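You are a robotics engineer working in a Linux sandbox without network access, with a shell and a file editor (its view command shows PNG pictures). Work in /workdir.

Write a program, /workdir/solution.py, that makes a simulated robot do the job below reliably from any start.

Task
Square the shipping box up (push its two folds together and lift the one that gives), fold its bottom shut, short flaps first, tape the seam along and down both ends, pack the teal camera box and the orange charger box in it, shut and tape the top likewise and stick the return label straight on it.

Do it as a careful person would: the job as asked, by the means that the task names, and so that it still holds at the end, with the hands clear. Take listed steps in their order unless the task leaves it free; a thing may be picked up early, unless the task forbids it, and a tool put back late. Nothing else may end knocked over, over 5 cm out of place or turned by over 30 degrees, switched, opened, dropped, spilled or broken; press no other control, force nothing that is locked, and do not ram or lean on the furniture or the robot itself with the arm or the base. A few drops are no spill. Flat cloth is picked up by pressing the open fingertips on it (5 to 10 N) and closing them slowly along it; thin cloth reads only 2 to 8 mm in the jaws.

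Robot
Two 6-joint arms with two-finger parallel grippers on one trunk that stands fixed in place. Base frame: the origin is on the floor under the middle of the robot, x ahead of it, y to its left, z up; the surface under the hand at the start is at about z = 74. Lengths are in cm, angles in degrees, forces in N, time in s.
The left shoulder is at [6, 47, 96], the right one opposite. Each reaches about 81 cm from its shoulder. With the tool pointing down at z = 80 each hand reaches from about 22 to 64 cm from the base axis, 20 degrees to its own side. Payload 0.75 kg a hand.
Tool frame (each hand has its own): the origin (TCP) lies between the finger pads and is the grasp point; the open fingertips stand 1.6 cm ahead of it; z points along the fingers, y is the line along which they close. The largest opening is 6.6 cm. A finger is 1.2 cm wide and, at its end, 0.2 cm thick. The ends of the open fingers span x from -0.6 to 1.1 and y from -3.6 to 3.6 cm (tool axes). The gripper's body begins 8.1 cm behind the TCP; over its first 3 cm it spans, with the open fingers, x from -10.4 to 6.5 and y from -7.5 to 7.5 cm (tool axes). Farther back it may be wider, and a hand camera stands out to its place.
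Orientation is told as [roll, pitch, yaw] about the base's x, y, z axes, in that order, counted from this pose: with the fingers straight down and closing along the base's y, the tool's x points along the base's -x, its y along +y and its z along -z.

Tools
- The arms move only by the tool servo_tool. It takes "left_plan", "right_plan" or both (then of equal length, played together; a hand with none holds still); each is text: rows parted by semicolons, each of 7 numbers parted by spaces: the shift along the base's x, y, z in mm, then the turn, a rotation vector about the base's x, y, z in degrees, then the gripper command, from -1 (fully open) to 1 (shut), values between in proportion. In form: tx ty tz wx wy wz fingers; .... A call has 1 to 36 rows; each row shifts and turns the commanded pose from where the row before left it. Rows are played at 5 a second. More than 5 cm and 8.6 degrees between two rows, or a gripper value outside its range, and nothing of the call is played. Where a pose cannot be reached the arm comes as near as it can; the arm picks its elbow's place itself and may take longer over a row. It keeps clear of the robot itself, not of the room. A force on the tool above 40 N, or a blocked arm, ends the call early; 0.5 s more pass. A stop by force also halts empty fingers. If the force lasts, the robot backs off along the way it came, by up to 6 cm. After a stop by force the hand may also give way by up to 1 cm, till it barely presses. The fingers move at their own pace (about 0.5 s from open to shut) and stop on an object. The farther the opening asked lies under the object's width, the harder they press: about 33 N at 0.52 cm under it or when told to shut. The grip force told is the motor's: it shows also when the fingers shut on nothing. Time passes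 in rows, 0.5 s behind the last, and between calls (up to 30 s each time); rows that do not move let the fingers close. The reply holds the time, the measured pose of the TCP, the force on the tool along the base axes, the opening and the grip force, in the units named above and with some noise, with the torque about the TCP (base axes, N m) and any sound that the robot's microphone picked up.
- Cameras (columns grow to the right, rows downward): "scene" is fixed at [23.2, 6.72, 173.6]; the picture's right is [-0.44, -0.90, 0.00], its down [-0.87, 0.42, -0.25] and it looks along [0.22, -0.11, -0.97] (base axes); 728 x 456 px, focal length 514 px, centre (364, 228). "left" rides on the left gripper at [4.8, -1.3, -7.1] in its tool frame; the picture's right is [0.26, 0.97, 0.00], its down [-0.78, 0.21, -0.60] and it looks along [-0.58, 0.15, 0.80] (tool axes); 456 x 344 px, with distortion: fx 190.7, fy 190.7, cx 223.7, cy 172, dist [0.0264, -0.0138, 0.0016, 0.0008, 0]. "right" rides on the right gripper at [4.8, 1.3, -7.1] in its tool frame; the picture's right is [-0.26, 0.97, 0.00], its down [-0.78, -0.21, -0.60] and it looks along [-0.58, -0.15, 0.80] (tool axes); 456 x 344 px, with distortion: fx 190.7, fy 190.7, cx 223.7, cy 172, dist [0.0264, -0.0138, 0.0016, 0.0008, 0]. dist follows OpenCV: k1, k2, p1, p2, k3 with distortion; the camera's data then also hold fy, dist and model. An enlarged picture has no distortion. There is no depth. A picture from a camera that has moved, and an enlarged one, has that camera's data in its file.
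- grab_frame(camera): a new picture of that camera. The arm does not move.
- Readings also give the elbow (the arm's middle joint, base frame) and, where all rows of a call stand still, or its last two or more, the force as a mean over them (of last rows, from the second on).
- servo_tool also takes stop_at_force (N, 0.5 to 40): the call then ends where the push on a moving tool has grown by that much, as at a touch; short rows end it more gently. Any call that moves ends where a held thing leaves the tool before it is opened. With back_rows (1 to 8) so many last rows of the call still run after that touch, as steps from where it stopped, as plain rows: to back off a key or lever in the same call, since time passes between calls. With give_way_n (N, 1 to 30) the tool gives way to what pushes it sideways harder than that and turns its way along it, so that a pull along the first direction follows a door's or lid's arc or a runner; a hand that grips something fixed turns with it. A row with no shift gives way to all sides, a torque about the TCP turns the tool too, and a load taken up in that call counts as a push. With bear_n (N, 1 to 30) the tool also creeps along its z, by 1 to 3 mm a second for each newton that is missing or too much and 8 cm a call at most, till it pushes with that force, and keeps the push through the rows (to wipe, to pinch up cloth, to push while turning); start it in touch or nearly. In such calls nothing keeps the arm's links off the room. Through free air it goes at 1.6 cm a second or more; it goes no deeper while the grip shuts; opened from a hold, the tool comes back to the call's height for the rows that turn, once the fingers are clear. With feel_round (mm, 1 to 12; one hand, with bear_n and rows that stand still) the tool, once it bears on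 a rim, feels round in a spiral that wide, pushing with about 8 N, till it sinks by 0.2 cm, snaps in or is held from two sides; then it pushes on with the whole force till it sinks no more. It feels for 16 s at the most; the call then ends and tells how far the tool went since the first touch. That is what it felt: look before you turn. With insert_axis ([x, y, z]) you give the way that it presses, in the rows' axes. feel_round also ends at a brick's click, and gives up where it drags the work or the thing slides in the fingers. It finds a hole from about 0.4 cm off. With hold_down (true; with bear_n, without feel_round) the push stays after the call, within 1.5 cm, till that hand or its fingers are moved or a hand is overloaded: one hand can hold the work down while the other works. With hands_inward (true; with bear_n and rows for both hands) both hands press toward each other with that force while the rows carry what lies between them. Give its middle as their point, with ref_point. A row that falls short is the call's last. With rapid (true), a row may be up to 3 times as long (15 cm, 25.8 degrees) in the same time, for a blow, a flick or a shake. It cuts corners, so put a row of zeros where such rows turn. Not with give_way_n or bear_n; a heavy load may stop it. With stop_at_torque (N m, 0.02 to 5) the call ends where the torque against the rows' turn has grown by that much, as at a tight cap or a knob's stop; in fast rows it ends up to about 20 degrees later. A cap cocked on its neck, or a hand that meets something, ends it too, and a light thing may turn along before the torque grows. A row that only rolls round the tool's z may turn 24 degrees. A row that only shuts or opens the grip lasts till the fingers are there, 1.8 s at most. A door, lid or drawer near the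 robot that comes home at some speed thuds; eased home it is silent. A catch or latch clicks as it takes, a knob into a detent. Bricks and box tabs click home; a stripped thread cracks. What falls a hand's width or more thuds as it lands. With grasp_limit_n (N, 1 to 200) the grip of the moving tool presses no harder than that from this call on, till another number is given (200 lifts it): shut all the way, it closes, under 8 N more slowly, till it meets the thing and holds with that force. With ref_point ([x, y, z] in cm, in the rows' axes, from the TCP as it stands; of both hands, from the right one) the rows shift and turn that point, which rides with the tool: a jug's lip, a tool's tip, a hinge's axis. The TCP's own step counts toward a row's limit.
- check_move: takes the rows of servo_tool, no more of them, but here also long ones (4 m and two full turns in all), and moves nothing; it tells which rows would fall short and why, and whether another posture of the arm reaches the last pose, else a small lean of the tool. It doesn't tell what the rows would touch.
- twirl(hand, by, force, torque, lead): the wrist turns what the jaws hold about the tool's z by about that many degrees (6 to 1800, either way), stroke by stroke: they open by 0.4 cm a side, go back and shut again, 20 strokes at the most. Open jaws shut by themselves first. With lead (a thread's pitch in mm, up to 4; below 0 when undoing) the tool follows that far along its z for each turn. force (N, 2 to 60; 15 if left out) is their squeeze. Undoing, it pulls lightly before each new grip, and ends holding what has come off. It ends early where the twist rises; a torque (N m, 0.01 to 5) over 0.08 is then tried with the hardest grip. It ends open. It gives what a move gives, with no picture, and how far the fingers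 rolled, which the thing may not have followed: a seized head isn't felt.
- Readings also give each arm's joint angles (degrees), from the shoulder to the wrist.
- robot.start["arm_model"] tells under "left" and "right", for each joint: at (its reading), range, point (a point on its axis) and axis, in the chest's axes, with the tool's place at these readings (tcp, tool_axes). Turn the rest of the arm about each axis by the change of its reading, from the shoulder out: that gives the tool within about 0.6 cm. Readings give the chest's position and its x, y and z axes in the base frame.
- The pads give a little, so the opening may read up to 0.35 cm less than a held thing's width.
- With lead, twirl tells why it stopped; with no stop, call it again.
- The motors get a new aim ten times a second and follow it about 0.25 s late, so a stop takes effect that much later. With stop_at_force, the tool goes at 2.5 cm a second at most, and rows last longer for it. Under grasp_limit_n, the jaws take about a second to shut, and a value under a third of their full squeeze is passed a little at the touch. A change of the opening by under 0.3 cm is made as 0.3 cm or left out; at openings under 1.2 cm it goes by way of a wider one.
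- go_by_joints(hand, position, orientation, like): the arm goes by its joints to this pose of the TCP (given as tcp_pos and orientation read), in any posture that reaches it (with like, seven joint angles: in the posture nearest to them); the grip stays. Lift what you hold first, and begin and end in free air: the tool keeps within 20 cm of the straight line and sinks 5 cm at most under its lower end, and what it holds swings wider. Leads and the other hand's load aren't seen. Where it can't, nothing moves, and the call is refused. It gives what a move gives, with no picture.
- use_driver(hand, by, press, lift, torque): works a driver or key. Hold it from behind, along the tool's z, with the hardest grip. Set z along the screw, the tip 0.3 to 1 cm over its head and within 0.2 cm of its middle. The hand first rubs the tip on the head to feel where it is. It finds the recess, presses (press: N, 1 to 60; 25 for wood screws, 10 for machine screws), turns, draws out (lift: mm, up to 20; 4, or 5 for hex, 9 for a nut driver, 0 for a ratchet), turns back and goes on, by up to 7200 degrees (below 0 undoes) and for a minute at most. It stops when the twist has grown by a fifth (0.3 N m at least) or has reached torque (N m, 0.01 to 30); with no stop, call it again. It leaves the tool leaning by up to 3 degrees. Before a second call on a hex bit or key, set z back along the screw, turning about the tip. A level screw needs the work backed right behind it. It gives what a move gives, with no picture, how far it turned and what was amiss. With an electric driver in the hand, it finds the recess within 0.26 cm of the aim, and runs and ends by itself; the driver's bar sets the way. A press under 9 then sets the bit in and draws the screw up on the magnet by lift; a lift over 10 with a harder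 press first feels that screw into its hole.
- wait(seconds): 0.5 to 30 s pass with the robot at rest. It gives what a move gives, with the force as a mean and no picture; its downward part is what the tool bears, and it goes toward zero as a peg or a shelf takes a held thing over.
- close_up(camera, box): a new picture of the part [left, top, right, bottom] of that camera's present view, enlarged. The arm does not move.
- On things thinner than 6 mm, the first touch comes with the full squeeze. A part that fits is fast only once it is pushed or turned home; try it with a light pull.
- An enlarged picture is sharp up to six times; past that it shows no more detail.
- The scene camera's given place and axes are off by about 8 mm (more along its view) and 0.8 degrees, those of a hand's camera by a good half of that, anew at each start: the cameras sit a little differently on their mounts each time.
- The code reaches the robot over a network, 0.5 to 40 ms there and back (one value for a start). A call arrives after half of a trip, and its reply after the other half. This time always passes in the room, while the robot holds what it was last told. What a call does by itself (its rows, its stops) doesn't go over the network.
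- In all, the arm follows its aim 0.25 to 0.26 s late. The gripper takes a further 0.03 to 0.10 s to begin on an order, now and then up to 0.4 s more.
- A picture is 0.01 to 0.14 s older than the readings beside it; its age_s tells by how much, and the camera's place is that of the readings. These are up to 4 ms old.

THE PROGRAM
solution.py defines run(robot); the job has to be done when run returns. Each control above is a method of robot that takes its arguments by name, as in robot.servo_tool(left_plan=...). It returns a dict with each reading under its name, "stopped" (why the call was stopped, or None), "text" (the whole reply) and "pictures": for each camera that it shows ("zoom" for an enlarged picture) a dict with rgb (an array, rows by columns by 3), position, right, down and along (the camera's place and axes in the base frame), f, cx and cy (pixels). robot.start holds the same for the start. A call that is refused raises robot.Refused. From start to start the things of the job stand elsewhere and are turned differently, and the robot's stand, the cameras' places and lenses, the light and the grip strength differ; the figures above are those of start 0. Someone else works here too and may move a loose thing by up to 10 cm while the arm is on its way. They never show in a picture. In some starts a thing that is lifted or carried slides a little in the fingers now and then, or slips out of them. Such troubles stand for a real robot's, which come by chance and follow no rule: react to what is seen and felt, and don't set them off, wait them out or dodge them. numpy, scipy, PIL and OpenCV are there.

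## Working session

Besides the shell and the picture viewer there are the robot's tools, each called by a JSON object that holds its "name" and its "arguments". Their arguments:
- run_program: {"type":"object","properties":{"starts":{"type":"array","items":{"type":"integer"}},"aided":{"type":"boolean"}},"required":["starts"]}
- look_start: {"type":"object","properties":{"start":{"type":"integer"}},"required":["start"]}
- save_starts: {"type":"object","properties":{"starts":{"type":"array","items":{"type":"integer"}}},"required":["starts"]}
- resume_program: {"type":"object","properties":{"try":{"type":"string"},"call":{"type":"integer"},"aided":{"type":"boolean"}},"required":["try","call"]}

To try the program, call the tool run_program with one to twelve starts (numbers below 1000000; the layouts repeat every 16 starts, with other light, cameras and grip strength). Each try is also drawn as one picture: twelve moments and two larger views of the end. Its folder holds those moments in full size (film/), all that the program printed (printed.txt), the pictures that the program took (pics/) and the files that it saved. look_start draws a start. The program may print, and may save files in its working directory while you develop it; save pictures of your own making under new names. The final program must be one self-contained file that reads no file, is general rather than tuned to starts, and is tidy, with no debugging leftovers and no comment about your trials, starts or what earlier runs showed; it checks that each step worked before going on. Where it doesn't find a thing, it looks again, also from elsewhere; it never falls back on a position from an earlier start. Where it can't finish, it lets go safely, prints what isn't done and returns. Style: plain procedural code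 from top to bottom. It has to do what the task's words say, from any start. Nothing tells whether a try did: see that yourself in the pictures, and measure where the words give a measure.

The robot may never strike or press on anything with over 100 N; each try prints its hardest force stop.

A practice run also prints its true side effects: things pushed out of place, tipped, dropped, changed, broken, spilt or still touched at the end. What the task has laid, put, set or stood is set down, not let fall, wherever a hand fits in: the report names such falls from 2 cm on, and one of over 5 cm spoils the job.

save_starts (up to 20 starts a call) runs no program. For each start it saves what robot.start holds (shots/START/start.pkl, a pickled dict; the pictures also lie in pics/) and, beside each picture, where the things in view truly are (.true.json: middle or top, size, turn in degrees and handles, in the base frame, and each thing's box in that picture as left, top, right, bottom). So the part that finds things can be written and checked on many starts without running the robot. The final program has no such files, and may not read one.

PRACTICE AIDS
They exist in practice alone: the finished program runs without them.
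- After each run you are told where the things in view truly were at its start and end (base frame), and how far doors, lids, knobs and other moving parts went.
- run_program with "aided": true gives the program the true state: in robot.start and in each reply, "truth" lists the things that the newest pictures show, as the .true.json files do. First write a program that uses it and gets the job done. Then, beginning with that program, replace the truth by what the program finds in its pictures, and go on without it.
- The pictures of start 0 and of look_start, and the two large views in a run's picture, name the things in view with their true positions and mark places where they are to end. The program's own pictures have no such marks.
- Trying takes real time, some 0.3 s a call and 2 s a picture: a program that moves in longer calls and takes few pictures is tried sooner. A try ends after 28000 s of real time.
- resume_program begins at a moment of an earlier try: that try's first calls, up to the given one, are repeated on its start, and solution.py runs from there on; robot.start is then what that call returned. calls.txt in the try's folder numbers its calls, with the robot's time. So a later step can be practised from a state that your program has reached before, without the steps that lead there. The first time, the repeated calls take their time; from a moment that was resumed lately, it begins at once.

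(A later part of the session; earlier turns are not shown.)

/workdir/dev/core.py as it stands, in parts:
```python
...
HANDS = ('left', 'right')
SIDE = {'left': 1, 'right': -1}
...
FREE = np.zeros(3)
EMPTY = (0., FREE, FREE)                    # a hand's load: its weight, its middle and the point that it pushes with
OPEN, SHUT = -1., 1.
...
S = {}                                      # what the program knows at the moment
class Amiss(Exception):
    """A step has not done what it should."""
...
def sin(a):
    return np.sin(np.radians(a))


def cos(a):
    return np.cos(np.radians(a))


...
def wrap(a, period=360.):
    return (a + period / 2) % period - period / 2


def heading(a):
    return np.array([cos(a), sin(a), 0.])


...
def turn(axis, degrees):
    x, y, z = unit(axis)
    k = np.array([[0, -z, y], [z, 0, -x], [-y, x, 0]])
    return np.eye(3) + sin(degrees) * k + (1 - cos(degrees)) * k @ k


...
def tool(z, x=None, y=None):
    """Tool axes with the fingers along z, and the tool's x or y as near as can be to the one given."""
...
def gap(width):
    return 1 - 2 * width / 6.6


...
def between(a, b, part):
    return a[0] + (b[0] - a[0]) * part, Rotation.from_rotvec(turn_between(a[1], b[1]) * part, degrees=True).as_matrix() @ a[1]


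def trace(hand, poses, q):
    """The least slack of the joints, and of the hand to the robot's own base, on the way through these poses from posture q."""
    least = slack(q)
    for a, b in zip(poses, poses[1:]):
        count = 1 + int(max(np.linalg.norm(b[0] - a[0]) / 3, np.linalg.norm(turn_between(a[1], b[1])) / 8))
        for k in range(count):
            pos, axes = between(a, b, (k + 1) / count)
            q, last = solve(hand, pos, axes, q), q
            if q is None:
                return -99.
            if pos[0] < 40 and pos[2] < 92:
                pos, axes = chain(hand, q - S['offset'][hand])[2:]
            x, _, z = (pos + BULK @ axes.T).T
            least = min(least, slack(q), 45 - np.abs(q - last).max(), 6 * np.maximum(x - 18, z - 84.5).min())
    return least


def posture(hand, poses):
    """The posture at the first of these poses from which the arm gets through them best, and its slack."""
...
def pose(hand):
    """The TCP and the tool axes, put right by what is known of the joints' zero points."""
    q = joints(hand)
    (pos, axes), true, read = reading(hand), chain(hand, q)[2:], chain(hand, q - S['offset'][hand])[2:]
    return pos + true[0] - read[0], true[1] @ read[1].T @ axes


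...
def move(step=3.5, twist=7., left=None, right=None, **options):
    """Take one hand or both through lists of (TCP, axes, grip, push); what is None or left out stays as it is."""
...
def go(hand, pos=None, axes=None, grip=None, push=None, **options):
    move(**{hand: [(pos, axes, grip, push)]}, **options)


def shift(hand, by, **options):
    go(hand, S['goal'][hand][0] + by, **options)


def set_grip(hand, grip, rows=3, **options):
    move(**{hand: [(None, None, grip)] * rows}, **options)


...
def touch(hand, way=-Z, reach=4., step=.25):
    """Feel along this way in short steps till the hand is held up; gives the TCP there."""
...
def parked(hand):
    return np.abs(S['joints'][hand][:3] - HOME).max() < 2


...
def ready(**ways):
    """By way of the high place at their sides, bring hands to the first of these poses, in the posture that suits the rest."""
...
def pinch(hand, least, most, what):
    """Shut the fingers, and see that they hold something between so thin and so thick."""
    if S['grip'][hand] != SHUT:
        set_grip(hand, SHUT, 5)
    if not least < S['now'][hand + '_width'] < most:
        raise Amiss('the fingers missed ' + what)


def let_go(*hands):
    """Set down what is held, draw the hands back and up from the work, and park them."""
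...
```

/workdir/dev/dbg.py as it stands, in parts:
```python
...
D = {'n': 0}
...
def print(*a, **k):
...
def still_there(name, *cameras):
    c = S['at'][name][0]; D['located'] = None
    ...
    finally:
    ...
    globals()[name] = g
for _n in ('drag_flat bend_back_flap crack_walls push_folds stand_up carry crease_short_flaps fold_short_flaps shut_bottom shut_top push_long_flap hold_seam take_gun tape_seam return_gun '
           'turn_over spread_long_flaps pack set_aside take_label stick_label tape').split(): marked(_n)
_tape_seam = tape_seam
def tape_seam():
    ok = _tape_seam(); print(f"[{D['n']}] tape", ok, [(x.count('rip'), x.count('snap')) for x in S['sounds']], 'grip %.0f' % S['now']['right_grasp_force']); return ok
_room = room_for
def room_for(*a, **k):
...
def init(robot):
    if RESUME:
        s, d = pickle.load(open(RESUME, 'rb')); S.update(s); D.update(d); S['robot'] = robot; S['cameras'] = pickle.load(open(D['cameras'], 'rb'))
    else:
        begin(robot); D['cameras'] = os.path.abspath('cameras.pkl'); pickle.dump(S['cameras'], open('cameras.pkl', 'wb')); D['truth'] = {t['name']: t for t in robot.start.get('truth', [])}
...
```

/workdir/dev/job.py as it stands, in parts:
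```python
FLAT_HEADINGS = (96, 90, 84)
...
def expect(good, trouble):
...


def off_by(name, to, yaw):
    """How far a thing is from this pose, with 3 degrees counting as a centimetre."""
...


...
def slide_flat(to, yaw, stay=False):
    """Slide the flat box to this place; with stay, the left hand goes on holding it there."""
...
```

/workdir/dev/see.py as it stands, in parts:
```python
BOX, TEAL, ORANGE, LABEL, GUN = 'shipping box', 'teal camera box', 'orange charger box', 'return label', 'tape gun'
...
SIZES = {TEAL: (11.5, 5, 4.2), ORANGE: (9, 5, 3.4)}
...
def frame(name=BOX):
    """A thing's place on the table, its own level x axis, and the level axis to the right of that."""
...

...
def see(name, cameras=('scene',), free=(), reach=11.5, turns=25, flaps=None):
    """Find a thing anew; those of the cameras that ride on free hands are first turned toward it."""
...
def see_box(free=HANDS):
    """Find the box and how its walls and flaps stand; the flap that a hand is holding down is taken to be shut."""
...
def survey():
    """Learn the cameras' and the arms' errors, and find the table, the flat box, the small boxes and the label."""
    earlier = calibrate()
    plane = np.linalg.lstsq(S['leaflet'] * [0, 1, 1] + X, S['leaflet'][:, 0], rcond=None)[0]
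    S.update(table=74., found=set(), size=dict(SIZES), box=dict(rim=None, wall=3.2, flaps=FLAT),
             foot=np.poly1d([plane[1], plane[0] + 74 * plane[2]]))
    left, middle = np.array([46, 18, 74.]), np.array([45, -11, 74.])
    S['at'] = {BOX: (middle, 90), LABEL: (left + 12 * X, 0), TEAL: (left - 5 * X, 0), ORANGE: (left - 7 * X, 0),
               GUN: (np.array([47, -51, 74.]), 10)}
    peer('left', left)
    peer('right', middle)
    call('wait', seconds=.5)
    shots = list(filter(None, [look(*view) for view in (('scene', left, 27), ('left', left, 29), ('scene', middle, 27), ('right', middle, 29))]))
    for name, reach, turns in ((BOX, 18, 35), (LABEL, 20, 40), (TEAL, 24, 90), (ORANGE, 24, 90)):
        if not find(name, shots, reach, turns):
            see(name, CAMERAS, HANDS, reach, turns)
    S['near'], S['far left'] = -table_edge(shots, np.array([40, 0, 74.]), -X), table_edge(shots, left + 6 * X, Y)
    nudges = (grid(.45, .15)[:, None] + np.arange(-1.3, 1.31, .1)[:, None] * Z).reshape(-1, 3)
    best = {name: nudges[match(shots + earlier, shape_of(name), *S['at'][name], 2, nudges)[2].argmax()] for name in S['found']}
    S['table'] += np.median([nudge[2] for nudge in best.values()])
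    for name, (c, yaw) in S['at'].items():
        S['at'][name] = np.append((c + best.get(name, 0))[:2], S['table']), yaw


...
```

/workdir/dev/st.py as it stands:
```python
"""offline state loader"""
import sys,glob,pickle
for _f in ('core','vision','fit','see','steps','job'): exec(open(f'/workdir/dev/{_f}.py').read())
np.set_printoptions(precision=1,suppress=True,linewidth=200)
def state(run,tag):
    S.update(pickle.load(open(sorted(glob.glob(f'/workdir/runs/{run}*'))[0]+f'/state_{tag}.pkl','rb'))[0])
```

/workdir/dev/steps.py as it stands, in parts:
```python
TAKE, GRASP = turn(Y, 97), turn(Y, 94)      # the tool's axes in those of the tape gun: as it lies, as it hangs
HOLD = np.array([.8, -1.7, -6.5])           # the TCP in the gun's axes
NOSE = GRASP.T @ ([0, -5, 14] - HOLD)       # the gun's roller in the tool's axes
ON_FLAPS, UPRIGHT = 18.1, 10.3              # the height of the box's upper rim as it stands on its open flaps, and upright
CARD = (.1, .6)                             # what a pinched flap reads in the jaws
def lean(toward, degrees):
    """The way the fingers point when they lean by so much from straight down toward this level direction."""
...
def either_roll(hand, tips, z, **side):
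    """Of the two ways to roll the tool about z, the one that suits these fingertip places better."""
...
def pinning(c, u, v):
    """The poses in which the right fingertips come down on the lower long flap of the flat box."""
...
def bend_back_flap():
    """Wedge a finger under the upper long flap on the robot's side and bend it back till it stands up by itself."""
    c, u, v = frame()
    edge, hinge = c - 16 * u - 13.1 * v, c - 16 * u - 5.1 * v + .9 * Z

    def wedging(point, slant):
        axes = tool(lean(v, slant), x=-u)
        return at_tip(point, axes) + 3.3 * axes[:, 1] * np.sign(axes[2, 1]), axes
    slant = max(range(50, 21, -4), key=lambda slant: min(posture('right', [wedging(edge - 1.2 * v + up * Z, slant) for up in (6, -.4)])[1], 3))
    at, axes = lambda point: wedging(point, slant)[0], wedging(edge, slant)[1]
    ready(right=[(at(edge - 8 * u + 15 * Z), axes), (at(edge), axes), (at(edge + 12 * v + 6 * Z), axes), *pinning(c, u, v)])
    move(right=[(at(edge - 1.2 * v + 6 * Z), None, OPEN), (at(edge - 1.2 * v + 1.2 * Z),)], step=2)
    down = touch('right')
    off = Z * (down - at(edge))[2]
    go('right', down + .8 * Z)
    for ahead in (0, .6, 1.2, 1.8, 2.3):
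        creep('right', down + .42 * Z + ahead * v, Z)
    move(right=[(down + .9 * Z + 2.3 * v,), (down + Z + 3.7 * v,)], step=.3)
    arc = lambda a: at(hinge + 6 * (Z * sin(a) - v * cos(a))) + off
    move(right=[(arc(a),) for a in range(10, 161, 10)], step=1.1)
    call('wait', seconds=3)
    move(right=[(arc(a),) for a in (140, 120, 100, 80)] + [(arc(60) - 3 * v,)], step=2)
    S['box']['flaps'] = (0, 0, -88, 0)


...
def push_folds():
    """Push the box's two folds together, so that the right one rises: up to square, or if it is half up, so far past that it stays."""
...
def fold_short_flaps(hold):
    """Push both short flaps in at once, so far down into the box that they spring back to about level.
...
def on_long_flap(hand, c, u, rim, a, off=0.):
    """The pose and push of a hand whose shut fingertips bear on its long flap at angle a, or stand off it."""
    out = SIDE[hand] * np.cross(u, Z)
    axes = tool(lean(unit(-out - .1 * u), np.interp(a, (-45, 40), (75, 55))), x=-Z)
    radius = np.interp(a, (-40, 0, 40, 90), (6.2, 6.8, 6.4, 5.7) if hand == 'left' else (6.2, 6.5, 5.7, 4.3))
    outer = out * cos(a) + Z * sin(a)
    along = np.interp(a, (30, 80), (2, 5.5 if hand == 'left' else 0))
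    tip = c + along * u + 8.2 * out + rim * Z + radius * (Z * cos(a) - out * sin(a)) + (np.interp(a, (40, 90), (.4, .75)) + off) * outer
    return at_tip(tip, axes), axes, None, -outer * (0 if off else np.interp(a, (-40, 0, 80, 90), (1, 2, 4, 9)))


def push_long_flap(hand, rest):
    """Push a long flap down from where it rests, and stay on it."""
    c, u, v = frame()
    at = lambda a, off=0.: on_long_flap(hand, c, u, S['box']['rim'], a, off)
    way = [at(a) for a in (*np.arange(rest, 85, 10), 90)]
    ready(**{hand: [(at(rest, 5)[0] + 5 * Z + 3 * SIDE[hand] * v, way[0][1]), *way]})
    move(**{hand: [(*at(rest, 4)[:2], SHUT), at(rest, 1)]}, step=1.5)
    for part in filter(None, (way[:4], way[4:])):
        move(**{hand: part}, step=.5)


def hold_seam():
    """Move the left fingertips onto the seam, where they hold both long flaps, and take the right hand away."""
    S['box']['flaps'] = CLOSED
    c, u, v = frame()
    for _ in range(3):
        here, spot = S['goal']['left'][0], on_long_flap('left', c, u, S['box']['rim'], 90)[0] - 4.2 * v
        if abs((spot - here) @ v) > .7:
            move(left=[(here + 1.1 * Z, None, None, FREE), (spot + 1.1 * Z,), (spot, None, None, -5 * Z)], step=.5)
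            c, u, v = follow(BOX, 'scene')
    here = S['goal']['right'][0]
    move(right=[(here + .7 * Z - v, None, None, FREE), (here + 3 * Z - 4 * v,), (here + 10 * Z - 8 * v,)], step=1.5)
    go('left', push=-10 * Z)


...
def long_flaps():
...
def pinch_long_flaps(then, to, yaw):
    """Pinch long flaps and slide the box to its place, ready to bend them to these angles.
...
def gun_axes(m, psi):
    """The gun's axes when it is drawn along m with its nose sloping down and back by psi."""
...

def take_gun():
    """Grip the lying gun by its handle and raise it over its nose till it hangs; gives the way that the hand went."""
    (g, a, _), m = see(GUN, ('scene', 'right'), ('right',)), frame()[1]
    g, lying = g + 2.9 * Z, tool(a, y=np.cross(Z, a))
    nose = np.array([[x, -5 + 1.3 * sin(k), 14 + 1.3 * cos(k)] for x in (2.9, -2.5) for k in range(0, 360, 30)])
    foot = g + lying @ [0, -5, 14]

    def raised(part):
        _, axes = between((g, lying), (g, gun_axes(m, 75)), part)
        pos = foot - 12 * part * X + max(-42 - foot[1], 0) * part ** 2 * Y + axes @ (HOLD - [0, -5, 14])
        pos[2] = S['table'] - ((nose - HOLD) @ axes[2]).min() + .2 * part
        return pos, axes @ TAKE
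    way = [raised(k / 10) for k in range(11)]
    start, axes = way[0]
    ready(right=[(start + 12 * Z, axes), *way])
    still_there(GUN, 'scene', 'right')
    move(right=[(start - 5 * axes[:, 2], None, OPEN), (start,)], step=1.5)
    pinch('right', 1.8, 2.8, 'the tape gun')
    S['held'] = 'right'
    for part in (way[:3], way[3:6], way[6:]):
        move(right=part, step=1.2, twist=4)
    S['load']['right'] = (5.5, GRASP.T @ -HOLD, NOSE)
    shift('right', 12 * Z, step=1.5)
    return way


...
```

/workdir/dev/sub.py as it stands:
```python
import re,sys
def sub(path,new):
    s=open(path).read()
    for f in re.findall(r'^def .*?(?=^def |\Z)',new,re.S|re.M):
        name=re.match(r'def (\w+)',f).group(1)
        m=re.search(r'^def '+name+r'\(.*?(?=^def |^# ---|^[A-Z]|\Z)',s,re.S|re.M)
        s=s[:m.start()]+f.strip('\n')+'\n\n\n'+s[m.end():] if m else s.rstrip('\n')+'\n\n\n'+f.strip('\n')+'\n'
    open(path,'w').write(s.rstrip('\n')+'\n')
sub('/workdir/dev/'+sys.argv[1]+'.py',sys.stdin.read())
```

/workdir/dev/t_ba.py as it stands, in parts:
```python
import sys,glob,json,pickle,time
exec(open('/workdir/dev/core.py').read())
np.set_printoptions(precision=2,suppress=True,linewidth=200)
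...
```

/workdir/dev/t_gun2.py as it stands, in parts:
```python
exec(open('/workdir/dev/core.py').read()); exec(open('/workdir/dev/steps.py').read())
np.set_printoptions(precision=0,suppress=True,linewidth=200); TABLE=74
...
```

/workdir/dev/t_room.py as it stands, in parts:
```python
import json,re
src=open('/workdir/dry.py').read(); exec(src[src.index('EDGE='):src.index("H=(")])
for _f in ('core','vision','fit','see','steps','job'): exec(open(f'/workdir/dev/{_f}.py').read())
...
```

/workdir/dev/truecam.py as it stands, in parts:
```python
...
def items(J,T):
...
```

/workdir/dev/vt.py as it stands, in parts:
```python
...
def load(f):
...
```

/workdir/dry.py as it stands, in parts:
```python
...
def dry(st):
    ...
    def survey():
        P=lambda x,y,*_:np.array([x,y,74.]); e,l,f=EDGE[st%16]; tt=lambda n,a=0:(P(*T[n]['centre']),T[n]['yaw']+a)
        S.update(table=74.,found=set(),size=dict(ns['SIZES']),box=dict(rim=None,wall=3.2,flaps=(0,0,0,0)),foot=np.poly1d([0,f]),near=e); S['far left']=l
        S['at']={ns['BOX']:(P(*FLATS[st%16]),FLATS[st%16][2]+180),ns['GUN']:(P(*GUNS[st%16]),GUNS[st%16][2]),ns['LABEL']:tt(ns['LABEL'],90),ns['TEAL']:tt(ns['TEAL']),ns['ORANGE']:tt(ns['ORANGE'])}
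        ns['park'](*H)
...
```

```bash
cd /workdir && ./bk b >/dev/null
python3 - <<'E'
import re
p='/workdir/dev/core.py'; s=open(p).read()
s=s.replace("6 * np.maximum(x - 18, z - 84.5).min())","6 * np.max([x - 18, z - 87.5, (x + .65 * z - 72.6) / 1.2], axis=0).min())")
open(p,'w').write(s)
p='/workdir/dev/steps.py'; s=open(p).read()
s=s.replace("(1, 2, 4, 9)))","(1, 2, 4, 6 if rim > UPRIGHT else 10)))")
s=s.replace("""    ready(right=[(at(edge - 8 * u + 15 * Z), axes), (at(edge), axes), (at(edge + 12 * v + 6 * Z), axes), *pinning(c, u, v)])""",
"""    ready(right=[(at(edge - 8 * u + 15 * Z), axes), (at(edge), axes), (at(edge + 12 * v + 6 * Z), axes)])""")
s=s.replace("""    move(right=[(arc(a),) for a in (140, 120, 100, 80)] + [(arc(60) - 3 * v,)], step=2)
""","""    move(right=[(arc(a),) for a in (140, 120, 100, 80)] + [(arc(60) - 3 * v,), (arc(60) - 3 * v + 6 * Z,)], step=2)
    move(left=[(None, None, None, FREE), (S['goal']['left'][0] + 10 * Z + 6 * u,)])
""")
s=s.replace("def push_long_flap(hand, rest):","def reach_long_flap(hand, rest):")
s=s.replace("def hold_seam():","def push_long_flaps(most, **rests):\n    pass\n\n\ndef hold_seam():")
s=s.replace("def take_gun():","def raising(g, yaw):\n    pass\n\n\ndef take_gun():")
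open(p,'w').write(s)
E
python3 dev/sub.py steps <<'E'
def crack_walls():
    """Pin the lower flap and lift the upper wall by its flap, so that the stiff new creases give."""
    c, u, v = frame()
    pin, hold = pinning(c, u, v), c - 7 * u - 5.4 * v + 6.8 * Z
    lifted = lambda a: hold + 16 * (u * (1 - cos(a)) + Z * sin(a))
    grasp = max(([(hold - 7 * axes[:, 2], axes), (hold, axes), (lifted(45), axes)]
                 for slant in (45, 52, 59) for axes in [either_roll('left', [hold], lean(-u, slant), y=v)]),
                key=lambda way: min(posture('left', way)[1], 4))
    ready(right=[(pin[0][0] + 8 * Z, pin[0][1]), *pin], left=grasp)
    still_there(BOX)
    move(right=[(None, None, SHUT), *pin], step=2)
    touch('right')
    go('right', push=-20 * Z)
    move(left=[(None, None, gap(5)), (hold,)], step=2)
    pinch('left', *CARD, 'the flap')
    move(left=[(lifted(a),) for a in (5, 10, 20, 30, 45)], step=1.2)
    pinch('left', *CARD, 'the flap')
    go('right', push=FREE)
    move(right=[(S['goal']['right'][0] + Z,), (S['goal']['right'][0] - 4 * v + 5 * Z,)], step=2)
    move(left=[(lifted(a),) for a in (30, 20, 12)], step=1.5)
    set_grip('left', OPEN)
    move(left=[(S['goal']['left'][0] - 9 * S['goal']['left'][1][:, 2],)], right=[(S['goal']['right'][0] + 6 * Z,)])
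    S['box']['wall'] = 10


def reach_long_flap(hand, rest):
    """Bring shut fingertips to a long flap where it rests."""
    c, u, v = frame()
    at = lambda a, off=0.: on_long_flap(hand, c, u, S['box']['rim'], a, off)
    ready(**{hand: [(at(rest, 5)[0] + 5 * Z + 3 * SIDE[hand] * v, at(rest)[1]), *map(at, np.linspace(rest, 90, 10))]})
    move(**{hand: [(*at(rest, 4)[:2], SHUT), at(rest, 1)]}, step=1.5)


def push_long_flaps(most, **rests):
    """Push one long flap, or both evenly, so far down from where they rest, and stay on them."""
    c, u, _ = frame()
    angles = (*np.arange(min(rests.values()), most - 5, 10), most)
    for part in filter(None, (angles[:4], angles[4:])):
        move(**{hand: [on_long_flap(hand, c, u, S['box']['rim'], max(a, min(rest, most))) for a in part] for hand, rest in rests.items()}, step=.5)


def shut_bottom(to, yaw):
    """Crease each long flap of the light, empty box while the other is held; then fold both down at once."""
    rests, most = long_flaps(), dict(right=38, left=-5)
    if rests['left'] < -10 and rests['right'] < 25:
        at = pinch_long_flaps(most, to, yaw)
        for hand in most:
            move(**{hand: [at(hand, a) for a in np.linspace(rests[hand], most[hand], 7)]}, step=.6, twist=4)
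            rests[hand] = min(.55 * most[hand] + .45 * rests[hand], 5)
            move(**{hand: [(*at(hand, rests[hand]), None, -5 * Z if hand == 'right' else FREE)]}, step=1.5, twist=5)
        for hand in HANDS:
            move(**{hand: [(None, None, None, FREE), *[(None, None, gap(4.5))] * 3, at(hand, rests[hand], 7)]}, step=1.5)
            reach_long_flap(hand, rests[hand])
            if hand == 'left':
                push_long_flaps(45, left=rests[hand])
                move(left=[on_long_flap(hand, to, heading(yaw), ON_FLAPS, a, .5) for a in (30, 15, 0)], step=1.)
        rests = dict(left=0, right=5)
    else:
        for hand in HANDS:
            reach_long_flap(hand, rests[hand])
    push_long_flaps(90, **rests)
    hold_seam()


def shut_top():
    """Fold the short flaps in, and the right long flap onto the one that the left hand holds; then the left long flap."""
    rests = long_flaps()
    if rests['right'] < 35:
        fold_short_flaps(True)
    reach_long_flap('right', rests['right'])
    push_long_flaps(90, right=rests['right'])
    if not parked('left'):
        pos, axes = S['goal']['left']
        move(left=[(None, None, None, FREE), (pos - 5 * axes[:, 2] + Z,), (pos - 12 * axes[:, 2] + 4 * Z,)], step=1.)
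    reach_long_flap('left', rests['left'])
    push_long_flaps(90, left=rests['left'])
    hold_seam()


def raising(g, yaw):
    """The hand's poses in which it raises the gun, lying at g, over its nose till it hangs."""
    g, lying = g + 2.9 * Z, tool(heading(yaw), y=heading(yaw + 90))
    nose = np.array([[x, -5 + 1.3 * sin(k), 14 + 1.3 * cos(k)] for x in (2.9, -2.5) for k in range(0, 360, 30)])
    foot, way = g + lying @ [0, -5, 14], []
    for part in np.linspace(0, 1, 11):
        _, axes = between((g, lying), (g, gun_axes(frame()[1], 75)), part)
        pos = foot - 12 * part * X + max(-42 - foot[1], 0) * part ** 2 * Y + axes @ (HOLD - [0, -5, 14])
        pos[2] = S['table'] - ((nose - HOLD) @ axes[2]).min() + .2 * part
        way.append((pos, axes @ TAKE))
    return way


def take_gun():
    """Grip the lying gun by its handle and raise it."""
    way = raising(*S['at'][GUN])
    start, axes = way[0]
    ready(right=[(start + 12 * Z, axes), *way])
    still_there(GUN, 'scene', 'right')
    move(right=[(start - 5 * axes[:, 2], None, OPEN), (start,)], step=1.5)
    pinch('right', 1.8, 2.8, 'the tape gun')
    S['held'] = 'right'
    for part in (way[:3], way[3:6], way[6:]):
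        move(right=part, step=1.2, twist=4)
    S['load']['right'] = (5.5, GRASP.T @ -HOLD, NOSE)
    shift('right', 12 * Z, step=1.5)


def tape_seam():
    """Draw the gun up the far wall, along the seam and down the near wall; tells whether the tape ran all the way.

    The roller presses on a wall when the hand is rolled on past the gun's slope, so that the handle wedges in the jaws.
    Running tape is heard to rip every other centimetre, and to snap where it breaks off."""
    (c, m, v), rim, aim, steer = frame(), S['box']['rim'] + .2, 0., 0.

    def at(s, z, psi, push=FREE, cant=0.):
        axes = gun_axes(m, psi) @ GRASP
        return c + s * m + steer * v + (rim + z) * Z - axes @ NOSE, axes @ turn(Z, cant), None, push

    def roller():
        pos, axes = pose('right')
        gaping = max(S['now']['right_width'] - width, 0)
        torque = (axes.T @ S['now']['right_wrist_torque'])[2]
        return np.array([m, v, Z]) @ (pos + axes @ turn(Z, math.copysign(gaping * (50 - 31 * gaping), torque)) @ NOSE - c - rim * Z)

    def draw(*way, step=.4):
        nonlocal steer
        S['heard'] = ''
        move(right=[at(*place) for place in way], step=step, twist=3)
        steer = np.clip(steer + .5 * (aim - roller()[1]), aim - 2, aim + 2)
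        return S['heard']

    def on_wall(side, z, cant, psi=None):
        return draw((-12.65 * side, z, psi or 57 + 21 * side, 4.5 * side * m, side * cant))

    def wedge(side, depths, first=0.):
        """Go up and down a wall, rolling the hand on till the tape runs; gives the roll that keeps it running, or None."""
        for k, cant in enumerate(np.arange(first, max(most, first + 4), 3.5)):
            heard = on_wall(side, depths[k % 2], cant)
            if 'rip' in heard:
                return cant + 3
        return None
    pos, axes = at(-14.8, -3.7, 78)[:2]
    move(right=[(pos - 14 * v, axes), (pos,)], step=1.5, twist=4)
    width, most = S['now']['right_width'], np.interp(S['now']['right_grasp_force'], (18, 33), (29, 15))
    for aim in (0, 1.4, -1.4):
        steer = aim
        draw((-14.3, -3.7, 78))
        draw((-13.2, -2.8, 78))
        cant = wedge(1, (-4.8, -2.6))
        if cant:
            break
        draw((-12.65, -3.7, 78), (-14.3, -3.7, 78))
    else:
        move(right=[at(-14.8, 5, 78)], step=1.)
        return False
    on_wall(1, -5.2, cant)
    on_wall(1, -3, cant + 1)
    far = on_wall(1, -1.2, cant + 2) + on_wall(1, .2, cant + 3)
    top = draw((-12.65, .4, 78, 3 * m))
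    edge = roller()[0] + 1.3
    for high in (3.6, 4.4, 5.2):
        top += draw((edge - 1.3, high, 78, m), (edge + 2.2, high, 78))
        if roller()[0] > edge + .7:
            break
    top += draw((edge + 2.2, 2, 78), (edge + 2.2, 2, 78, -7 * Z))
    top += draw((edge + 5, 2, 78, -8 * Z))
    held = S['goal']['left'][0]
    aside = held + (5.7 - (held - c) @ v) * v
    if np.linalg.norm(aside - held) > 2:
        move(left=[(None, None, None, FREE), (held + 1.7 * Z,), (aside + 1.7 * Z,), (aside,), (None, None, None, -8 * Z)], step=.7)
    for s, psi in ((-2, 72), (1, 66), (3.5, 60), (5.7, 53), (7.7, 46), (9.5, 38)):
        top += draw((s, min(roller()[2] - .15, 2), psi, -7.5 * Z), step=.5)
    level = roller()[2]
    for s in np.arange(10.1, 15.7, .6):
        top += draw((s, min(level, 2), 38, -7 * Z))
        if roller()[2] < level - .8:
            break
    top += draw((14, -1.5, 36), (13.2, -1.5, 36))
    cant = wedge(-1, (-3, -1.3))
    top += S['heard']
    on_wall(-1, -3.2, cant or most)
    deep = cant and wedge(-1, (-5, -3.2), cant)
    cant = (deep or most + 3) - 2
    for psi in range(36, 73, 6):
        if 'snap' in on_wall(-1, -5, cant, psi) and psi > 36:
            break
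    move(right=[at(12.65, -5, psi), at(14.5, -5, psi), at(14.5, 5, 62)], step=1.)
    S['sounds'] = far, top
    return bool(deep) and 'rip' in far and 'snap' not in far + top and top.count('rip') >= 7


def return_gun(g, yaw):
    """Lay the gun down at this place, the way that it was raised."""
    way = raising(g, yaw)
    pos, axes = way[-1]
    move(right=[(S['goal']['right'][0] - max(S['goal']['right'][0][1] + 32, 0) * Y,), (pos + 8 * Z, axes), (pos + 1.5 * Z,)], step=2, twist=5)
    S['load']['right'] = EMPTY
    move(right=way[::-1], step=1.2, twist=4)
    set_grip('right', OPEN)
    S['held'] = None
    shift('right', 12 * Z)
E
python3 dev/sub.py job <<'E'
def loosen_creases():
    """Slide the flat box to where both hands can work on it, and bend a flap up to lift its upper wall by."""
    if long_flaps()['left'] > -55:
        to, yaw = flat_room((43.5, -3), FLAT_HEADINGS, False)
        slide_flat(*flat_room(to[:2], (yaw, *FLAT_HEADINGS, 102, 108), True), stay=True)
        bend_back_flap()
        see_box()
    expect(long_flaps()['left'] <= -55, 'the flap does not stand up')


def square_up():
    for _ in range(4):
        if S['box']['wall'] < 20:
            c, yaw = S['at'][BOX]
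            to, yaw = flat_room(c[:2], (np.clip(yaw, 84, 98), *FLAT_HEADINGS), False)
            if off_by(BOX, to, yaw) > (2 if S['box']['wall'] < 7 else 4):
                slide_flat(to, yaw)
        if S['box']['wall'] < 7:
            crack_walls()
            see_box()
        if 7 <= S['box']['wall'] < 70:
            push_folds()
            see_box()
    expect(70 <= S['box']['wall'] <= 110, 'the box is not square')


def use_gun(work):
    """Take the tape gun, do this work with it, and lay it back in its place; gives what the work gives."""
    for _ in range(3):
        see_gun()
        home = [now - strayed for now, strayed in zip(S['at'][GUN], S['strayed'])]
        try:
            take_gun()
            return work()
        except Amiss as trouble:
            print('Trouble:', trouble)
            if S['held']:
                return False
            let_go('right')
        finally:
            if S['held']:
                return_gun(*home)
                see_gun()
                S['strayed'] = [now - was for now, was in zip(S['at'][GUN], home)]
    raise Amiss('the tape gun cannot be taken')


def see_gun():
    return see(GUN, ('scene', 'right'), ('right',))


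def tape():
    """With the left hand on the shut flaps, tape the seam."""
    see_box(free=('right',))
    expect(long_flaps()['right'] >= 70, 'the long flaps are not shut')
    taped = use_gun(tape_seam) or use_gun(tape_seam)
    move(left=[(None, None, None, FREE), (S['goal']['left'][0] + 4 * Z + 4 * frame()[2],)])
    if np.linalg.norm(S['strayed'][0]) > 3.5 or abs(S['strayed'][1]) > 20:
        use_gun(lambda: True)
    see_box()
    expect(taped, 'the tape has not run all the way')
    expect(S['taped'], 'no tape shows on the seam')


def flat_room(wish, yaws, wedging):
    """Where the flat box has room for a finger to get under its flap, or for its folds to be pushed."""
    rim = [(11, 0, 0), (11, 6, 0), *((along, 13.1, 0) for along in (11, 2, -8, -18, -27))]
    if wedging:
        return room_for(wish, yaws, rim + [(-16, -21, 5)], [(-16, -14.3, 0)], [(12.9, 0, 17.7)])
    return room_for(wish, yaws, rim + [(-30.5, 3.6, 0), (19, 5.5, 7), (19, 10, 8), (25, 1, 3), (-3, -19, 5)], [(-16, -5, 0), (-8.3, -9, 0)],
                    [(12.9, 0, 17.7), (10.1, -5.4, 17.1)])
E
python3 - <<'E'
p='/workdir/dev/see.py'; s=open(p).read()
s=s.replace("S.update(table=74., found=set(), size=dict(SIZES),","S.update(table=74., found=set(), strayed=(FREE, 0.), size=dict(SIZES),")
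open(p,'w').write(s)
p='/workdir/dry.py'; s=open(p).read()
s=s.replace("S.update(table=74.,found=set(),","S.update(table=74.,found=set(),strayed=(np.zeros(3),0.),")
open(p,'w').write(s)
p='/workdir/dev/dbg.py'; s=open(p).read()
s=s.replace("push_long_flap hold_seam","reach_long_flap push_long_flaps hold_seam")
s=s.replace("    ok = _tape_seam(); print(","    S['sounds'] = (); ok = _tape_seam(); print(")
s=s.replace("S['robot'] = robot; S['cameras'] = pickle.load(open(D['cameras'], 'rb'))","S['robot'] = robot; S['cameras'] = pickle.load(open(D['cameras'], 'rb')); S.setdefault('strayed', (FREE, 0.))")
open(p,'w').write(s)
E
sed -n 80,100p dry.py; cat build.py dev/once.py
```

```text
    ns['pinch']=lambda h,*a:ns['set_grip'](h,1.)
    ns['call']=ns['_call']
    exec(os.environ.get('PRE',''),ns)
    r=R(); _i=ns['init']; ns['init']=lambda rb:(_i(rb),r.setup()); ns['run'](r)
    L=open('log.txt').read().split('\n'); print('==',st,'t=%d'%r.t,' |'.join(l[6:] for l in L if l.startswith('  room')))
    print(''.join('  '+l[:200]+'\n' for l in L if l and not l.startswith(('  room','table','real'))),end='')
    by={}
    for (at,k),m in W.items(): k=(at if os.environ.get('V') else at.split(':')[0],k); by[k]=min(by.get(k,99),m)
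    if by: print('   '+'; '.join(f"{at}: {k} {m:.1f}" for (at,k),m in by.items()))
for a in sys.argv[1:]: dry(int(a))
#!/usr/bin/env python3
"""build.py exp.py [try tag]  -> solution.py = libs + dbg + exp ; prints try and call for resume_program"""
import sys,re,pickle,glob,os
exp=open(sys.argv[1]).read(); res='None'
if len(sys.argv)>2:
    d=sorted(glob.glob(f'runs/{sys.argv[2]}*'))[0]; f=os.path.abspath(f"{d}/state_{sys.argv[3] if len(sys.argv)>3 else 'end'}.pkl")
    print('RESUME',d.split('/')[1],'call',pickle.load(open(f,'rb'))[1]['n']); res=repr(f)
libs=re.search(r'#LIBS (.*)',exp); libs=libs.group(1).split() if libs else ['core','vision','fit','see','steps','job']
open('solution.py','w').write("\n\n".join(open(f'dev/{l}.py').read() for l in libs+['dbg'])+'\nRESUME='+res+'\nRESUME_AT='+repr(sys.argv[3] if len(sys.argv)>3 else None)+'\n'+exp)
compile(open('solution.py').read(),'solution.py','exec')
def exp(robot):
    job(RESUME_AT or 'survey', retry=2)
```

```bash
cd /workdir && python3 dev/sub.py steps <<'E'
def tape_seam():
    """Draw the gun up the far wall, along the seam and down the near wall; tells whether the tape ran all the way.

    The roller presses on a wall when the hand is rolled on past the gun's slope, so that the handle wedges in the jaws.
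    Running tape is heard to rip every other centimetre, and to snap where it breaks off."""
    (c, m, v), rim, aim, steer = frame(), S['box']['rim'] + .2, 0., 0.

    def at(s, z, psi, push=FREE, cant=0.):
        axes = gun_axes(m, psi) @ GRASP
        return c + s * m + steer * v + (rim + z) * Z - axes @ NOSE, axes @ turn(Z, cant), None, push

    def roller():
        pos, axes = pose('right')
        gaping = max(S['now']['right_width'] - width, 0)
        torque = (axes.T @ S['now']['right_wrist_torque'])[2]
        return np.array([m, v, Z]) @ (pos + axes @ turn(Z, math.copysign(gaping * (50 - 31 * gaping), torque)) @ NOSE - c - rim * Z)

    def draw(*way, step=.4):
        nonlocal steer
        before = len(S['heard'])
        move(right=[at(*place) for place in way], step=step, twist=3)
        steer = np.clip(steer + .5 * (aim - roller()[1]), aim - 2, aim + 2)
        return S['heard'][before:]

    def on_wall(side, z, cant, psi=None):
        return draw((-12.65 * side, z, psi or 57 + 21 * side, 4.5 * side * m, side * cant))

    def wedge(side, depths, first=0.):
        """Go up and down a wall, rolling the hand on till the tape runs; gives the roll that keeps it running, or None."""
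        for k, cant in enumerate(np.arange(first, max(most, first + 4), 3.5)):
            if 'rip' in on_wall(side, depths[k % 2], cant):
                return cant + 3
        return None
    pos, axes = at(-14.8, -3.7, 78)[:2]
    move(right=[(pos - 14 * v, axes), (pos,)], step=1.5, twist=4)
    width, most = S['now']['right_width'], np.interp(S['now']['right_grasp_force'], (18, 33), (29, 15))
    for aim in (0, 1.4, -1.4):
        steer = aim
        draw((-14.3, -3.7, 78))
        draw((-13.2, -2.8, 78))
        cant = wedge(1, (-4.8, -2.6))
        if cant:
            break
        draw((-12.65, -3.7, 78), (-14.3, -3.7, 78))
    else:
        return False
    far = ''.join(on_wall(1, z, cant + k) for k, z in enumerate((-5.2, -3, -1.2, .2))).split('snap')[-1]
    S['heard'] = ''
    draw((-12.65, .4, 78, 3 * m))
    edge = roller()[0] + 1.3
    for high in (3.6, 4.4, 5.2):
        draw((edge - 1.3, high, 78, m), (edge + 2.2, high, 78))
        if roller()[0] > edge + .7:
            break
    draw((edge + 2.2, 2, 78), (edge + 2.2, 2, 78, -7 * Z))
    draw((edge + 5, 2, 78, -8 * Z))
    held = S['goal']['left'][0]
    aside = held + (5.7 - (held - c) @ v) * v
    if np.linalg.norm(aside - held) > 2:
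        move(left=[(None, None, None, FREE), (held + 1.7 * Z,), (aside + 1.7 * Z,), (aside,), (None, None, None, -8 * Z)], step=.7)
    for s, psi in ((-2, 72), (1, 66), (3.5, 60), (5.7, 53), (7.7, 46), (9.5, 38)):
        draw((s, min(roller()[2] - .15, 2), psi, -7.5 * Z), step=.5)
    level = roller()[2]
    for s in np.arange(10.1, 15.7, .6):
        draw((s, min(level, 2), 38, -7 * Z))
        if roller()[2] < level - .8:
            break
    draw((14, -1.5, 36), (13.2, -1.5, 36))
    cant, top = wedge(-1, (-3, -1.3)), S['heard']
    on_wall(-1, -3.2, cant or most)
    near = cant and wedge(-1, (-5, -3.2), cant)
    for psi in range(36, 73, 6):
        if on_wall(-1, -5, (near or most) - 2, psi).endswith('snap'):
            break
    move(right=[at(12.65, -5, psi), at(14.5, -5, psi), at(14.5, 5, 62)], step=1.)
    S['sounds'] = far, top, S['heard'][len(top):]
    return far.count('rip') >= 2 and top.count('rip') >= 8 and 'snap' not in top and bool(near)


def return_gun(g, yaw):
    """Lay the gun down at this place, the way that it was raised."""
    way, up = raising(g, yaw), S['goal']['right'][0] + 2.5 * Z
    pos, axes = way[-1]
    move(right=[(up, None, None, FREE), (up - max(up[1] + 32, 0) * Y,), (pos + 8 * Z, axes), (pos + 1.5 * Z,)], step=2, twist=5)
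    S['load']['right'] = EMPTY
    move(right=way[::-1], step=1.2, twist=4)
    set_grip('right', OPEN)
    S['held'] = None
    shift('right', 12 * Z)
E
python3 build.py dev/once.py; time ./d 0 1 2 3 4 5 6 7 8 9 10 11 12 13 14 15 | sed 's/\[0\] tape [TF][a-z]*[^g]*grip 30//g'
```

```text
 0 t=1191      slide_flat/ slide_flat/ turn_over: L label 0.8 
 1 t=1171      slide_flat/ slide_flat/let_go: L body 17.3; slide_flat/ crack_walls: R table 0.7;  
 2 t=1186      slide_flat/ slide_flat/ stand_up: right fast -62.5; turn_over: L label 0.5 
 3 t=1126      slide_flat/ crack_walls: R table 0.8;  
 4 t=1150      slide_flat/  
 5 t=1150      slide_flat/ crack_walls: R table 0.8;  
 6 t=1183      slide_flat/ slide_flat/ crack_walls: R table 0.8;  
 7 t=1173      slide_flat/ slide_flat/ slide_flat/let_go: left fast -76.9; crack_walls: R table 0.8;  
 8 t=1201      slide_flat/ slide_flat/ crack_walls: L other arm 1.6; stand_up: right LIMIT5 -30.5; stand_up: right fast -74.1; turn_over: L label 0.6 
 9 t=1174      slide_flat/ slide_flat/ crack_walls: R other arm 1.7; crack_walls: L other arm 1.3; push_folds: R gun 0.0; stand_up/ready: R wall -66.0; turn_over: L label 0.2; spread_long_flaps/pinch_long_flaps: L other arm 1.3; spread_long_flaps/pinch_long_flaps: R other arm 1.6; spread_long_flaps: L other arm 2.0; spread_long_flaps: R other arm 2.0; spread_long_flaps: right fast -53.8 
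 10 t=1109      slide_flat/  
 11 t=1165      slide_flat/ slide_flat/  
 12 t=1141      slide_flat/ crack_walls: R table 0.8;  
 13 t=1167      slide_flat/drag_flat: left LIMIT1 -4.3; slide_flat/ slide_flat/ crack_walls: R table 0.8; push_folds: L table 0.2 
 14 t=1134      slide_flat/ crack_walls: R table 0.8;  
 15 t=1157      slide_flat/  
real	2m19.957s
user	2m13.424s
sys	0m0.622s
```

```bash
cd /workdir && for n in 2 8 9 13 7; do V=1 python3 dry.py $n | sed 's/\[0\] tape [TF][a-z]*[^g]*grip 30//g' | grep -v '^ *$' | grep -v "^turn_over\|^slide\|^push_f" | cut -c1-900; done
```

```text
== 2 t=1186  40.0 -12.0 96 | 40.0 -12.0 102 | 40.0 -12.0 98 | 39.0 -6.0 90 | 42.0 -6.0 160 | 42.0 -6.0 160 | 42.0 -11.0 174 | 40.5 -13.5 174 | 39.8 -1.5 180 | 44.0 -11.5 174
   slide_flat/drag_flat:1879: L table -0.7; slide_flat/let_go:1884: L table -0.5; push_folds:1154: L table 0.4; push_folds:1160: L table 0.2; stand_up:1183: right fast -62.5; stand_up:1185: right fast -35.7; fold_short_flaps:1257: R other arm 2.0; turn_over:1555: L label 0.5
== 8 t=1201  39.5 -11.5 96 | 39.0 -12.0 102 | 39.0 -12.5 98 | 38.0 -6.0 90 | 42.0 -6.0 160 | 42.0 -6.0 160 | 42.0 -11.0 174 | 37.5 -7.0 174 | 35.0 1.0 180 | 44.0 -11.5 174
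   slide_flat/drag_flat:1879: L table -0.7; slide_flat/let_go:1884: L table -0.8; crack_walls:1106: L other arm 1.6; crack_walls:1107: L other arm 1.6; push_folds:1154: L table 0.4; push_folds:1160: L table 0.2; stand_up:1183: right LIMIT5 -30.5; stand_up:1183: right fast -74.1; stand_up:1184: right LIMIT5 -12.0; stand_up:1185: right LIMIT5 -8.8; fold_short_flaps:1257: R other arm 2.0; turn_over:1555: L label 0.6
== 9 t=1174  39.5 -11.5 90 | 42.0 -9.5 90 | 39.5 -11.5 90 | 39.0 -6.0 90 | 41.5 -6.0 160 | 41.5 -6.0 160 | 42.0 -11.0 174 | 36.5 -11.5 174 | 36.0 0.0 180 | 42.0 -11.5 174
   slide_flat/drag_flat:1879: L table -0.7; slide_flat/let_go:1884: L table -1.0; crack_walls:1103: R other arm 1.7; crack_walls:1106: L other arm 1.5; crack_walls:1107: L other arm 1.5; crack_walls:1108: L other arm 1.3; crack_walls:1112: L other arm 1.6; push_folds:1149: R gun 0.0; push_folds:1152: R gun 0.8; push_folds:1154: L table 0.3; push_folds:1160: L table 0.2; stand_up/ready:1181: R wall -66.0; turn_over:1549: L label 0.7; turn_over:1555: L label 0.2; spread_long_flaps/pinch_long_flaps:1369: L other arm 1.3; spread_long_flaps/pinch_long_flaps:1369: R other arm 1.6; spread_long_flaps:1370: L other arm 2.0; spread_long_flaps:1370: R other arm 2.0; spread_long_flaps:1370: right fast -53.8
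== 13 t=1167  43.5 -4.0 96 | 44.5 -4.0 96 | 44.5 -4.0 96 | 39.0 -6.0 90 | 44.0 -6.0 160 | 44.0 -6.0 160 | 43.5 -11.0 174 | 43.5 -8.0 174 | 43.0 1.0 180 | 44.0 -11.5 174
   slide_flat/drag_flat:1879: left LIMIT1 -4.3; slide_flat/drag_flat:1879: L table -0.4; slide_flat/let_go:1884: L table -1.0; crack_walls:1105: R table 0.8; push_folds:1154: L table 0.3; push_folds:1160: L table 0.2
== 7 t=1173  43.5 -3.0 96 | 43.5 -3.0 96 | 43.5 -3.0 96 | 39.0 -6.0 90 | 42.0 -6.0 160 | 42.0 -6.0 160 | 42.0 -11.0 174 | 40.5 -8.0 174 | 40.6 1.0 180 | 44.0 -11.5 174
   slide_flat/drag_flat:1879: L table 0.0; slide_flat/let_go:1884: L table -0.4; slide_flat/let_go:1884: left fast -76.9; crack_walls:1105: R table 0.8; push_folds:1154: L table 0.3; push_folds:1160: L table 0.2; fold_short_flaps:1257: R other arm 2.0
```

```bash
cd /workdir && cat > /tmp/su.py <<'E'
exec(open('/workdir/dev/st.py').read())
state('116_start5','stand_up1'); S['offset']=dict.fromkeys(HANDS,np.zeros(6))
def best(c,yaw0,wall,to,yaw):
    c=np.array([*c,74.]); to=np.array([*to,74.]); u,v=heading(yaw0),heading(yaw0-90); spin=wrap(yaw-yaw0)
    hold, heel = c - 10.8 * u - 10.2 * v + 11 * (Z * sin(wall) - u * cos(wall)), c + 13.1 * v - 8 * u * cos(wall)
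    def rolled(axes, a, up=0.):
        m = turn(Z, spin * a / 90) @ turn(u, a)
        return heel + (to - 8 * heading(yaw - 90) - heel) * a / 90 + up * Z + m @ (hold - heel), m @ axes
    def way(axes):
        return [(hold - 7 * axes[:, 2] + 6 * Z - 8 * u, axes), (hold - 6 * axes[:, 2], axes)] + [rolled(axes, a, 1.) for a in range(0, 91, 10)]
    return [[round(posture('right', way(turn(v, 90 - wall) @ tool(lean(v, slant), x=side * Z)))[1]) for slant in (66,60,54,48,42)] for side in (-1,1)]
for c,y in (((39,-14),98),((40,-14),98),((39.5,-13),90),((43.5,-5),96),((41,-10),96),((42,-12),84)):
  for wall in (78,90):
    print(c,y,wall,[(to,yy,best(c,y,wall,to,yy)) for to,yy in (((38,-6),90),((40,-8),105))])
E
python3 /tmp/su.py; grep -h "saw" runs/116_start{5,19,13,25}/log.txt | grep -E " w(7|8|9)[0-9] f0 0 -[0-9]+ 0" | head
```

```text
(39, -14) 98 78 [((38, -6), 90, [[-14, -8, -2, 5, 2], [-31, -27, -17, -9, -3]]), ((40, -8), 105, [[-14, -99, -99, -99, -99], [-31, -99, -99, -99, -99]])]
(39, -14) 98 90 [((38, -6), 90, [[-12, -6, 3, -4, -12], [-30, -27, -16, -9, -12]]), ((40, -8), 105, [[-99, -99, -99, -99, -99], [-99, -99, -99, -99, -99]])]
(40, -14) 98 78 [((38, -6), 90, [[-13, -8, -2, 5, 2], [-31, -21, -16, -6, 2]]), ((40, -8), 105, [[-13, -99, -99, -99, -99], [-31, -99, -99, -99, -99]])]
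(40, -14) 98 90 [((38, -6), 90, [[-7, -2, 3, -4, -12], [-30, -22, -16, -5, -12]]), ((40, -8), 105, [[-99, -99, -99, -99, -99], [-99, -99, -99, -99, -99]])]
(39.5, -13) 90 78 [((38, -6), 90, [[-18, -8, 1, 6, 2], [-35, -28, -21, -15, -7]]), ((40, -8), 105, [[-18, -99, -99, -99, -99], [-35, -99, -99, -99, -99]])]
(39.5, -13) 90 90 [((38, -6), 90, [[-16, -6, 1, -4, -12], [-35, -27, -20, -14, -12]]), ((40, -8), 105, [[-99, -99, -99, -99, -99], [-99, -99, -99, -99, -99]])]
(43.5, -5) 96 78 [((38, -6), 90, [[2, 7, 12, 7, 2], [-18, -15, -7, 5, 2]]), ((40, -8), 105, [[2, -99, -99, -99, -99], [-18, -99, -99, -99, -99]])]
(43.5, -5) 96 90 [((38, -6), 90, [[8, 10, 3, -4, -12], [-20, -15, -5, -4, -12]]), ((40, -8), 105, [[-99, -99, -99, -99, -99], [-99, -99, -99, -99, -99]])]
(41, -10) 96 78 [((38, -6), 90, [[-6, -1, 5, 7, 2], [-31, -19, -14, -6, 2]]), ((40, -8), 105, [[-6, -99, -99, -99, -99], [-31, -99, -99, -99, -99]])]
(41, -10) 96 90 [((38, -6), 90, [[-5, 1, 3, -4, -12], [-30, -20, -14, -5, -12]]), ((40, -8), 105, [[-99, -99, -99, -99, -99], [-99, -99, -99, -99, -99]])]
(42, -12) 84 78 [((38, -6), 90, [[-13, -8, 1, 7, 2], [-31, -28, -17, -10, -5]]), ((40, -8), 105, [[-13, -99, -99, -99, -99], [-31, -99, -99, -99, -99]])]
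(42, -12) 84 90 [((38, -6), 90, [[-11, -5, 3, -4, -12], [-30, -26, -16, -8, -12]]), ((40, -8), 105, [[-99, -99, -99, -99, -99], [-99, -99, -99, -99, -99]])]
[245] saw shipping slr 43.5 -7.3 92 q=0.28/0.95 w78 f0 0 -78 0 | T c=43.4 -7.2 74.2 yaw=-87 tilt=0 bK=-76 bL=-0 bR=-0 wK=103 wL=77 wR=77
[227] saw shipping slr 43.1 -7.0 92 q=0.24/0.96 w80 f0 0 -84 0 | T c=43.1 -6.9 74.2 yaw=-87 tilt=0 bF=1 bK=-83 tR=-1 wK=100 wL=80 wR=80
[297] saw shipping slr 43.9 -9.0 96 q=0.25/1.00 w78 f0 0 -75 0 | T c=44.2 -9.8 74.2 yaw=-86 tilt=0 bF=1 bK=-76 bL=-0 tR=1 wK=100 wL=80 wR=80
[248] saw shipping slr 40.0 -13.0 92 q=0.30/0.96 w76 f0 0 -81 0 | T c=40.4 -13.9 74.2 yaw=-88 tilt=0 bF=1 bK=-79 bR=-1 tK=-1 wK=103 wL=77 wR=77
[281] saw shipping slr 39.9 -7.6 166 q=0.42/0.85 w84 f0 0 -78 0 | T c=37.7 -16.0 87.1 yaw=-14 tilt=90 bF=1 bK=-79 bR=1 tF=1 wK=96 wL=84 wR=84
```

```bash
cd /workdir && python3 - <<'E'
s=open('/tmp/su.py').read()
s=s.replace("for slant in (66,60,54,48,42)] for side in (-1,1)]","for slant in (60,54,48,42,36)] for side in (-1,)][0]").replace("(((38,-6),90),((40,-8),105))","(((38,-6),90),((38,-12),90),((38,-6),80),((38,-12),80))").replace("(to,yy,best(c,y,wall,to,yy))","best(c,y,wall,to,yy)").replace("(78,90)","(72,78,90)")
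open('/tmp/su.py','w').write(s)
E
python3 /tmp/su.py
```

```text
(39, -14) 98 72 [[-20, -50, -28, -25, -71], [-20, -50, -28, -30, -67], [-20, -50, -28, -17, -79], [-20, -50, -28, -20, -76]]
(39, -14) 98 78 [[-8, -2, 5, 2, -10], [-8, -2, 5, 4, -10], [-8, -2, 5, 4, -8], [-8, -2, 5, 4, -9]]
(39, -14) 98 90 [[-6, 3, -4, -12, -99], [-6, 3, 2, -4, -9], [-6, 3, 9, 4, 0], [-6, 3, 11, 6, 2]]
(40, -14) 98 72 [[-20, -18, -49, -32, -61], [-20, -18, -49, -37, -57], [-20, -18, -49, -28, -71], [-20, -18, -49, -28, -67]]
(40, -14) 98 78 [[-8, -2, 5, 2, -14], [-8, -2, 5, 2, -14], [-8, -2, 5, 1, -12], [-8, -2, 5, 2, -12]]
(40, -14) 98 90 [[-2, 3, -4, -12, -99], [-2, 5, 2, -4, -9], [-2, 5, 9, 4, 0], [-2, 5, 11, 6, 2]]
(39.5, -13) 90 72 [[-13, -8, -2, 6, 2], [-13, -8, -2, 6, 1], [-13, -8, -2, 6, 3], [-13, -8, -2, 6, 3]]
(39.5, -13) 90 78 [[-8, 1, 6, 2, -2], [-8, 1, 6, 4, 0], [-8, 1, 6, 12, 11], [-8, 1, 6, 12, 10]]
(39.5, -13) 90 90 [[-6, 1, -4, -12, -99], [-6, 1, 2, -4, -9], [-6, 1, 7, 4, 0], [-6, 1, 7, 6, 2]]
(43.5, -5) 96 72 [[-6, -2, 4, 8, -6], [-6, -2, 4, 7, -6], [-6, -2, 4, 11, -4], [-6, -2, 4, 10, -4]]
(43.5, -5) 96 78 [[7, 12, 7, 2, -2], [7, 13, 9, 4, 0], [7, 13, 18, 14, 11], [7, 13, 18, 14, 10]]
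(43.5, -5) 96 90 [[10, 3, -4, -12, -99], [13, 8, 2, -4, -9], [13, 14, 9, 4, 0], [13, 16, 11, 6, 2]]
(41, -10) 96 72 [[-13, -9, -5, -2, -23], [-13, -9, -5, -4, -23], [-13, -9, -5, 2, -21], [-13, -9, -5, 1, -21]]
(41, -10) 96 78 [[-1, 5, 7, 2, -2], [-1, 5, 9, 4, 0], [-1, 5, 13, 14, 8], [-1, 5, 13, 14, 8]]
(41, -10) 96 90 [[1, 3, -4, -12, -99], [1, 7, 2, -4, -9], [1, 7, 9, 4, 0], [1, 7, 11, 6, 2]]
(42, -12) 84 72 [[-9, -2, 4, 8, 4], [-9, -2, 4, 9, 5], [-9, -2, 4, 12, 16], [-9, -2, 4, 12, 15]]
(42, -12) 84 78 [[-8, 1, 7, 2, -2], [-8, 1, 9, 4, 0], [-8, 1, 11, 14, 11], [-8, 1, 11, 14, 10]]
(42, -12) 84 90 [[-5, 3, -4, -12, -99], [-5, 3, 2, -4, -9], [-5, 3, 9, 4, 0], [-5, 3, 11, 6, 2]]
```

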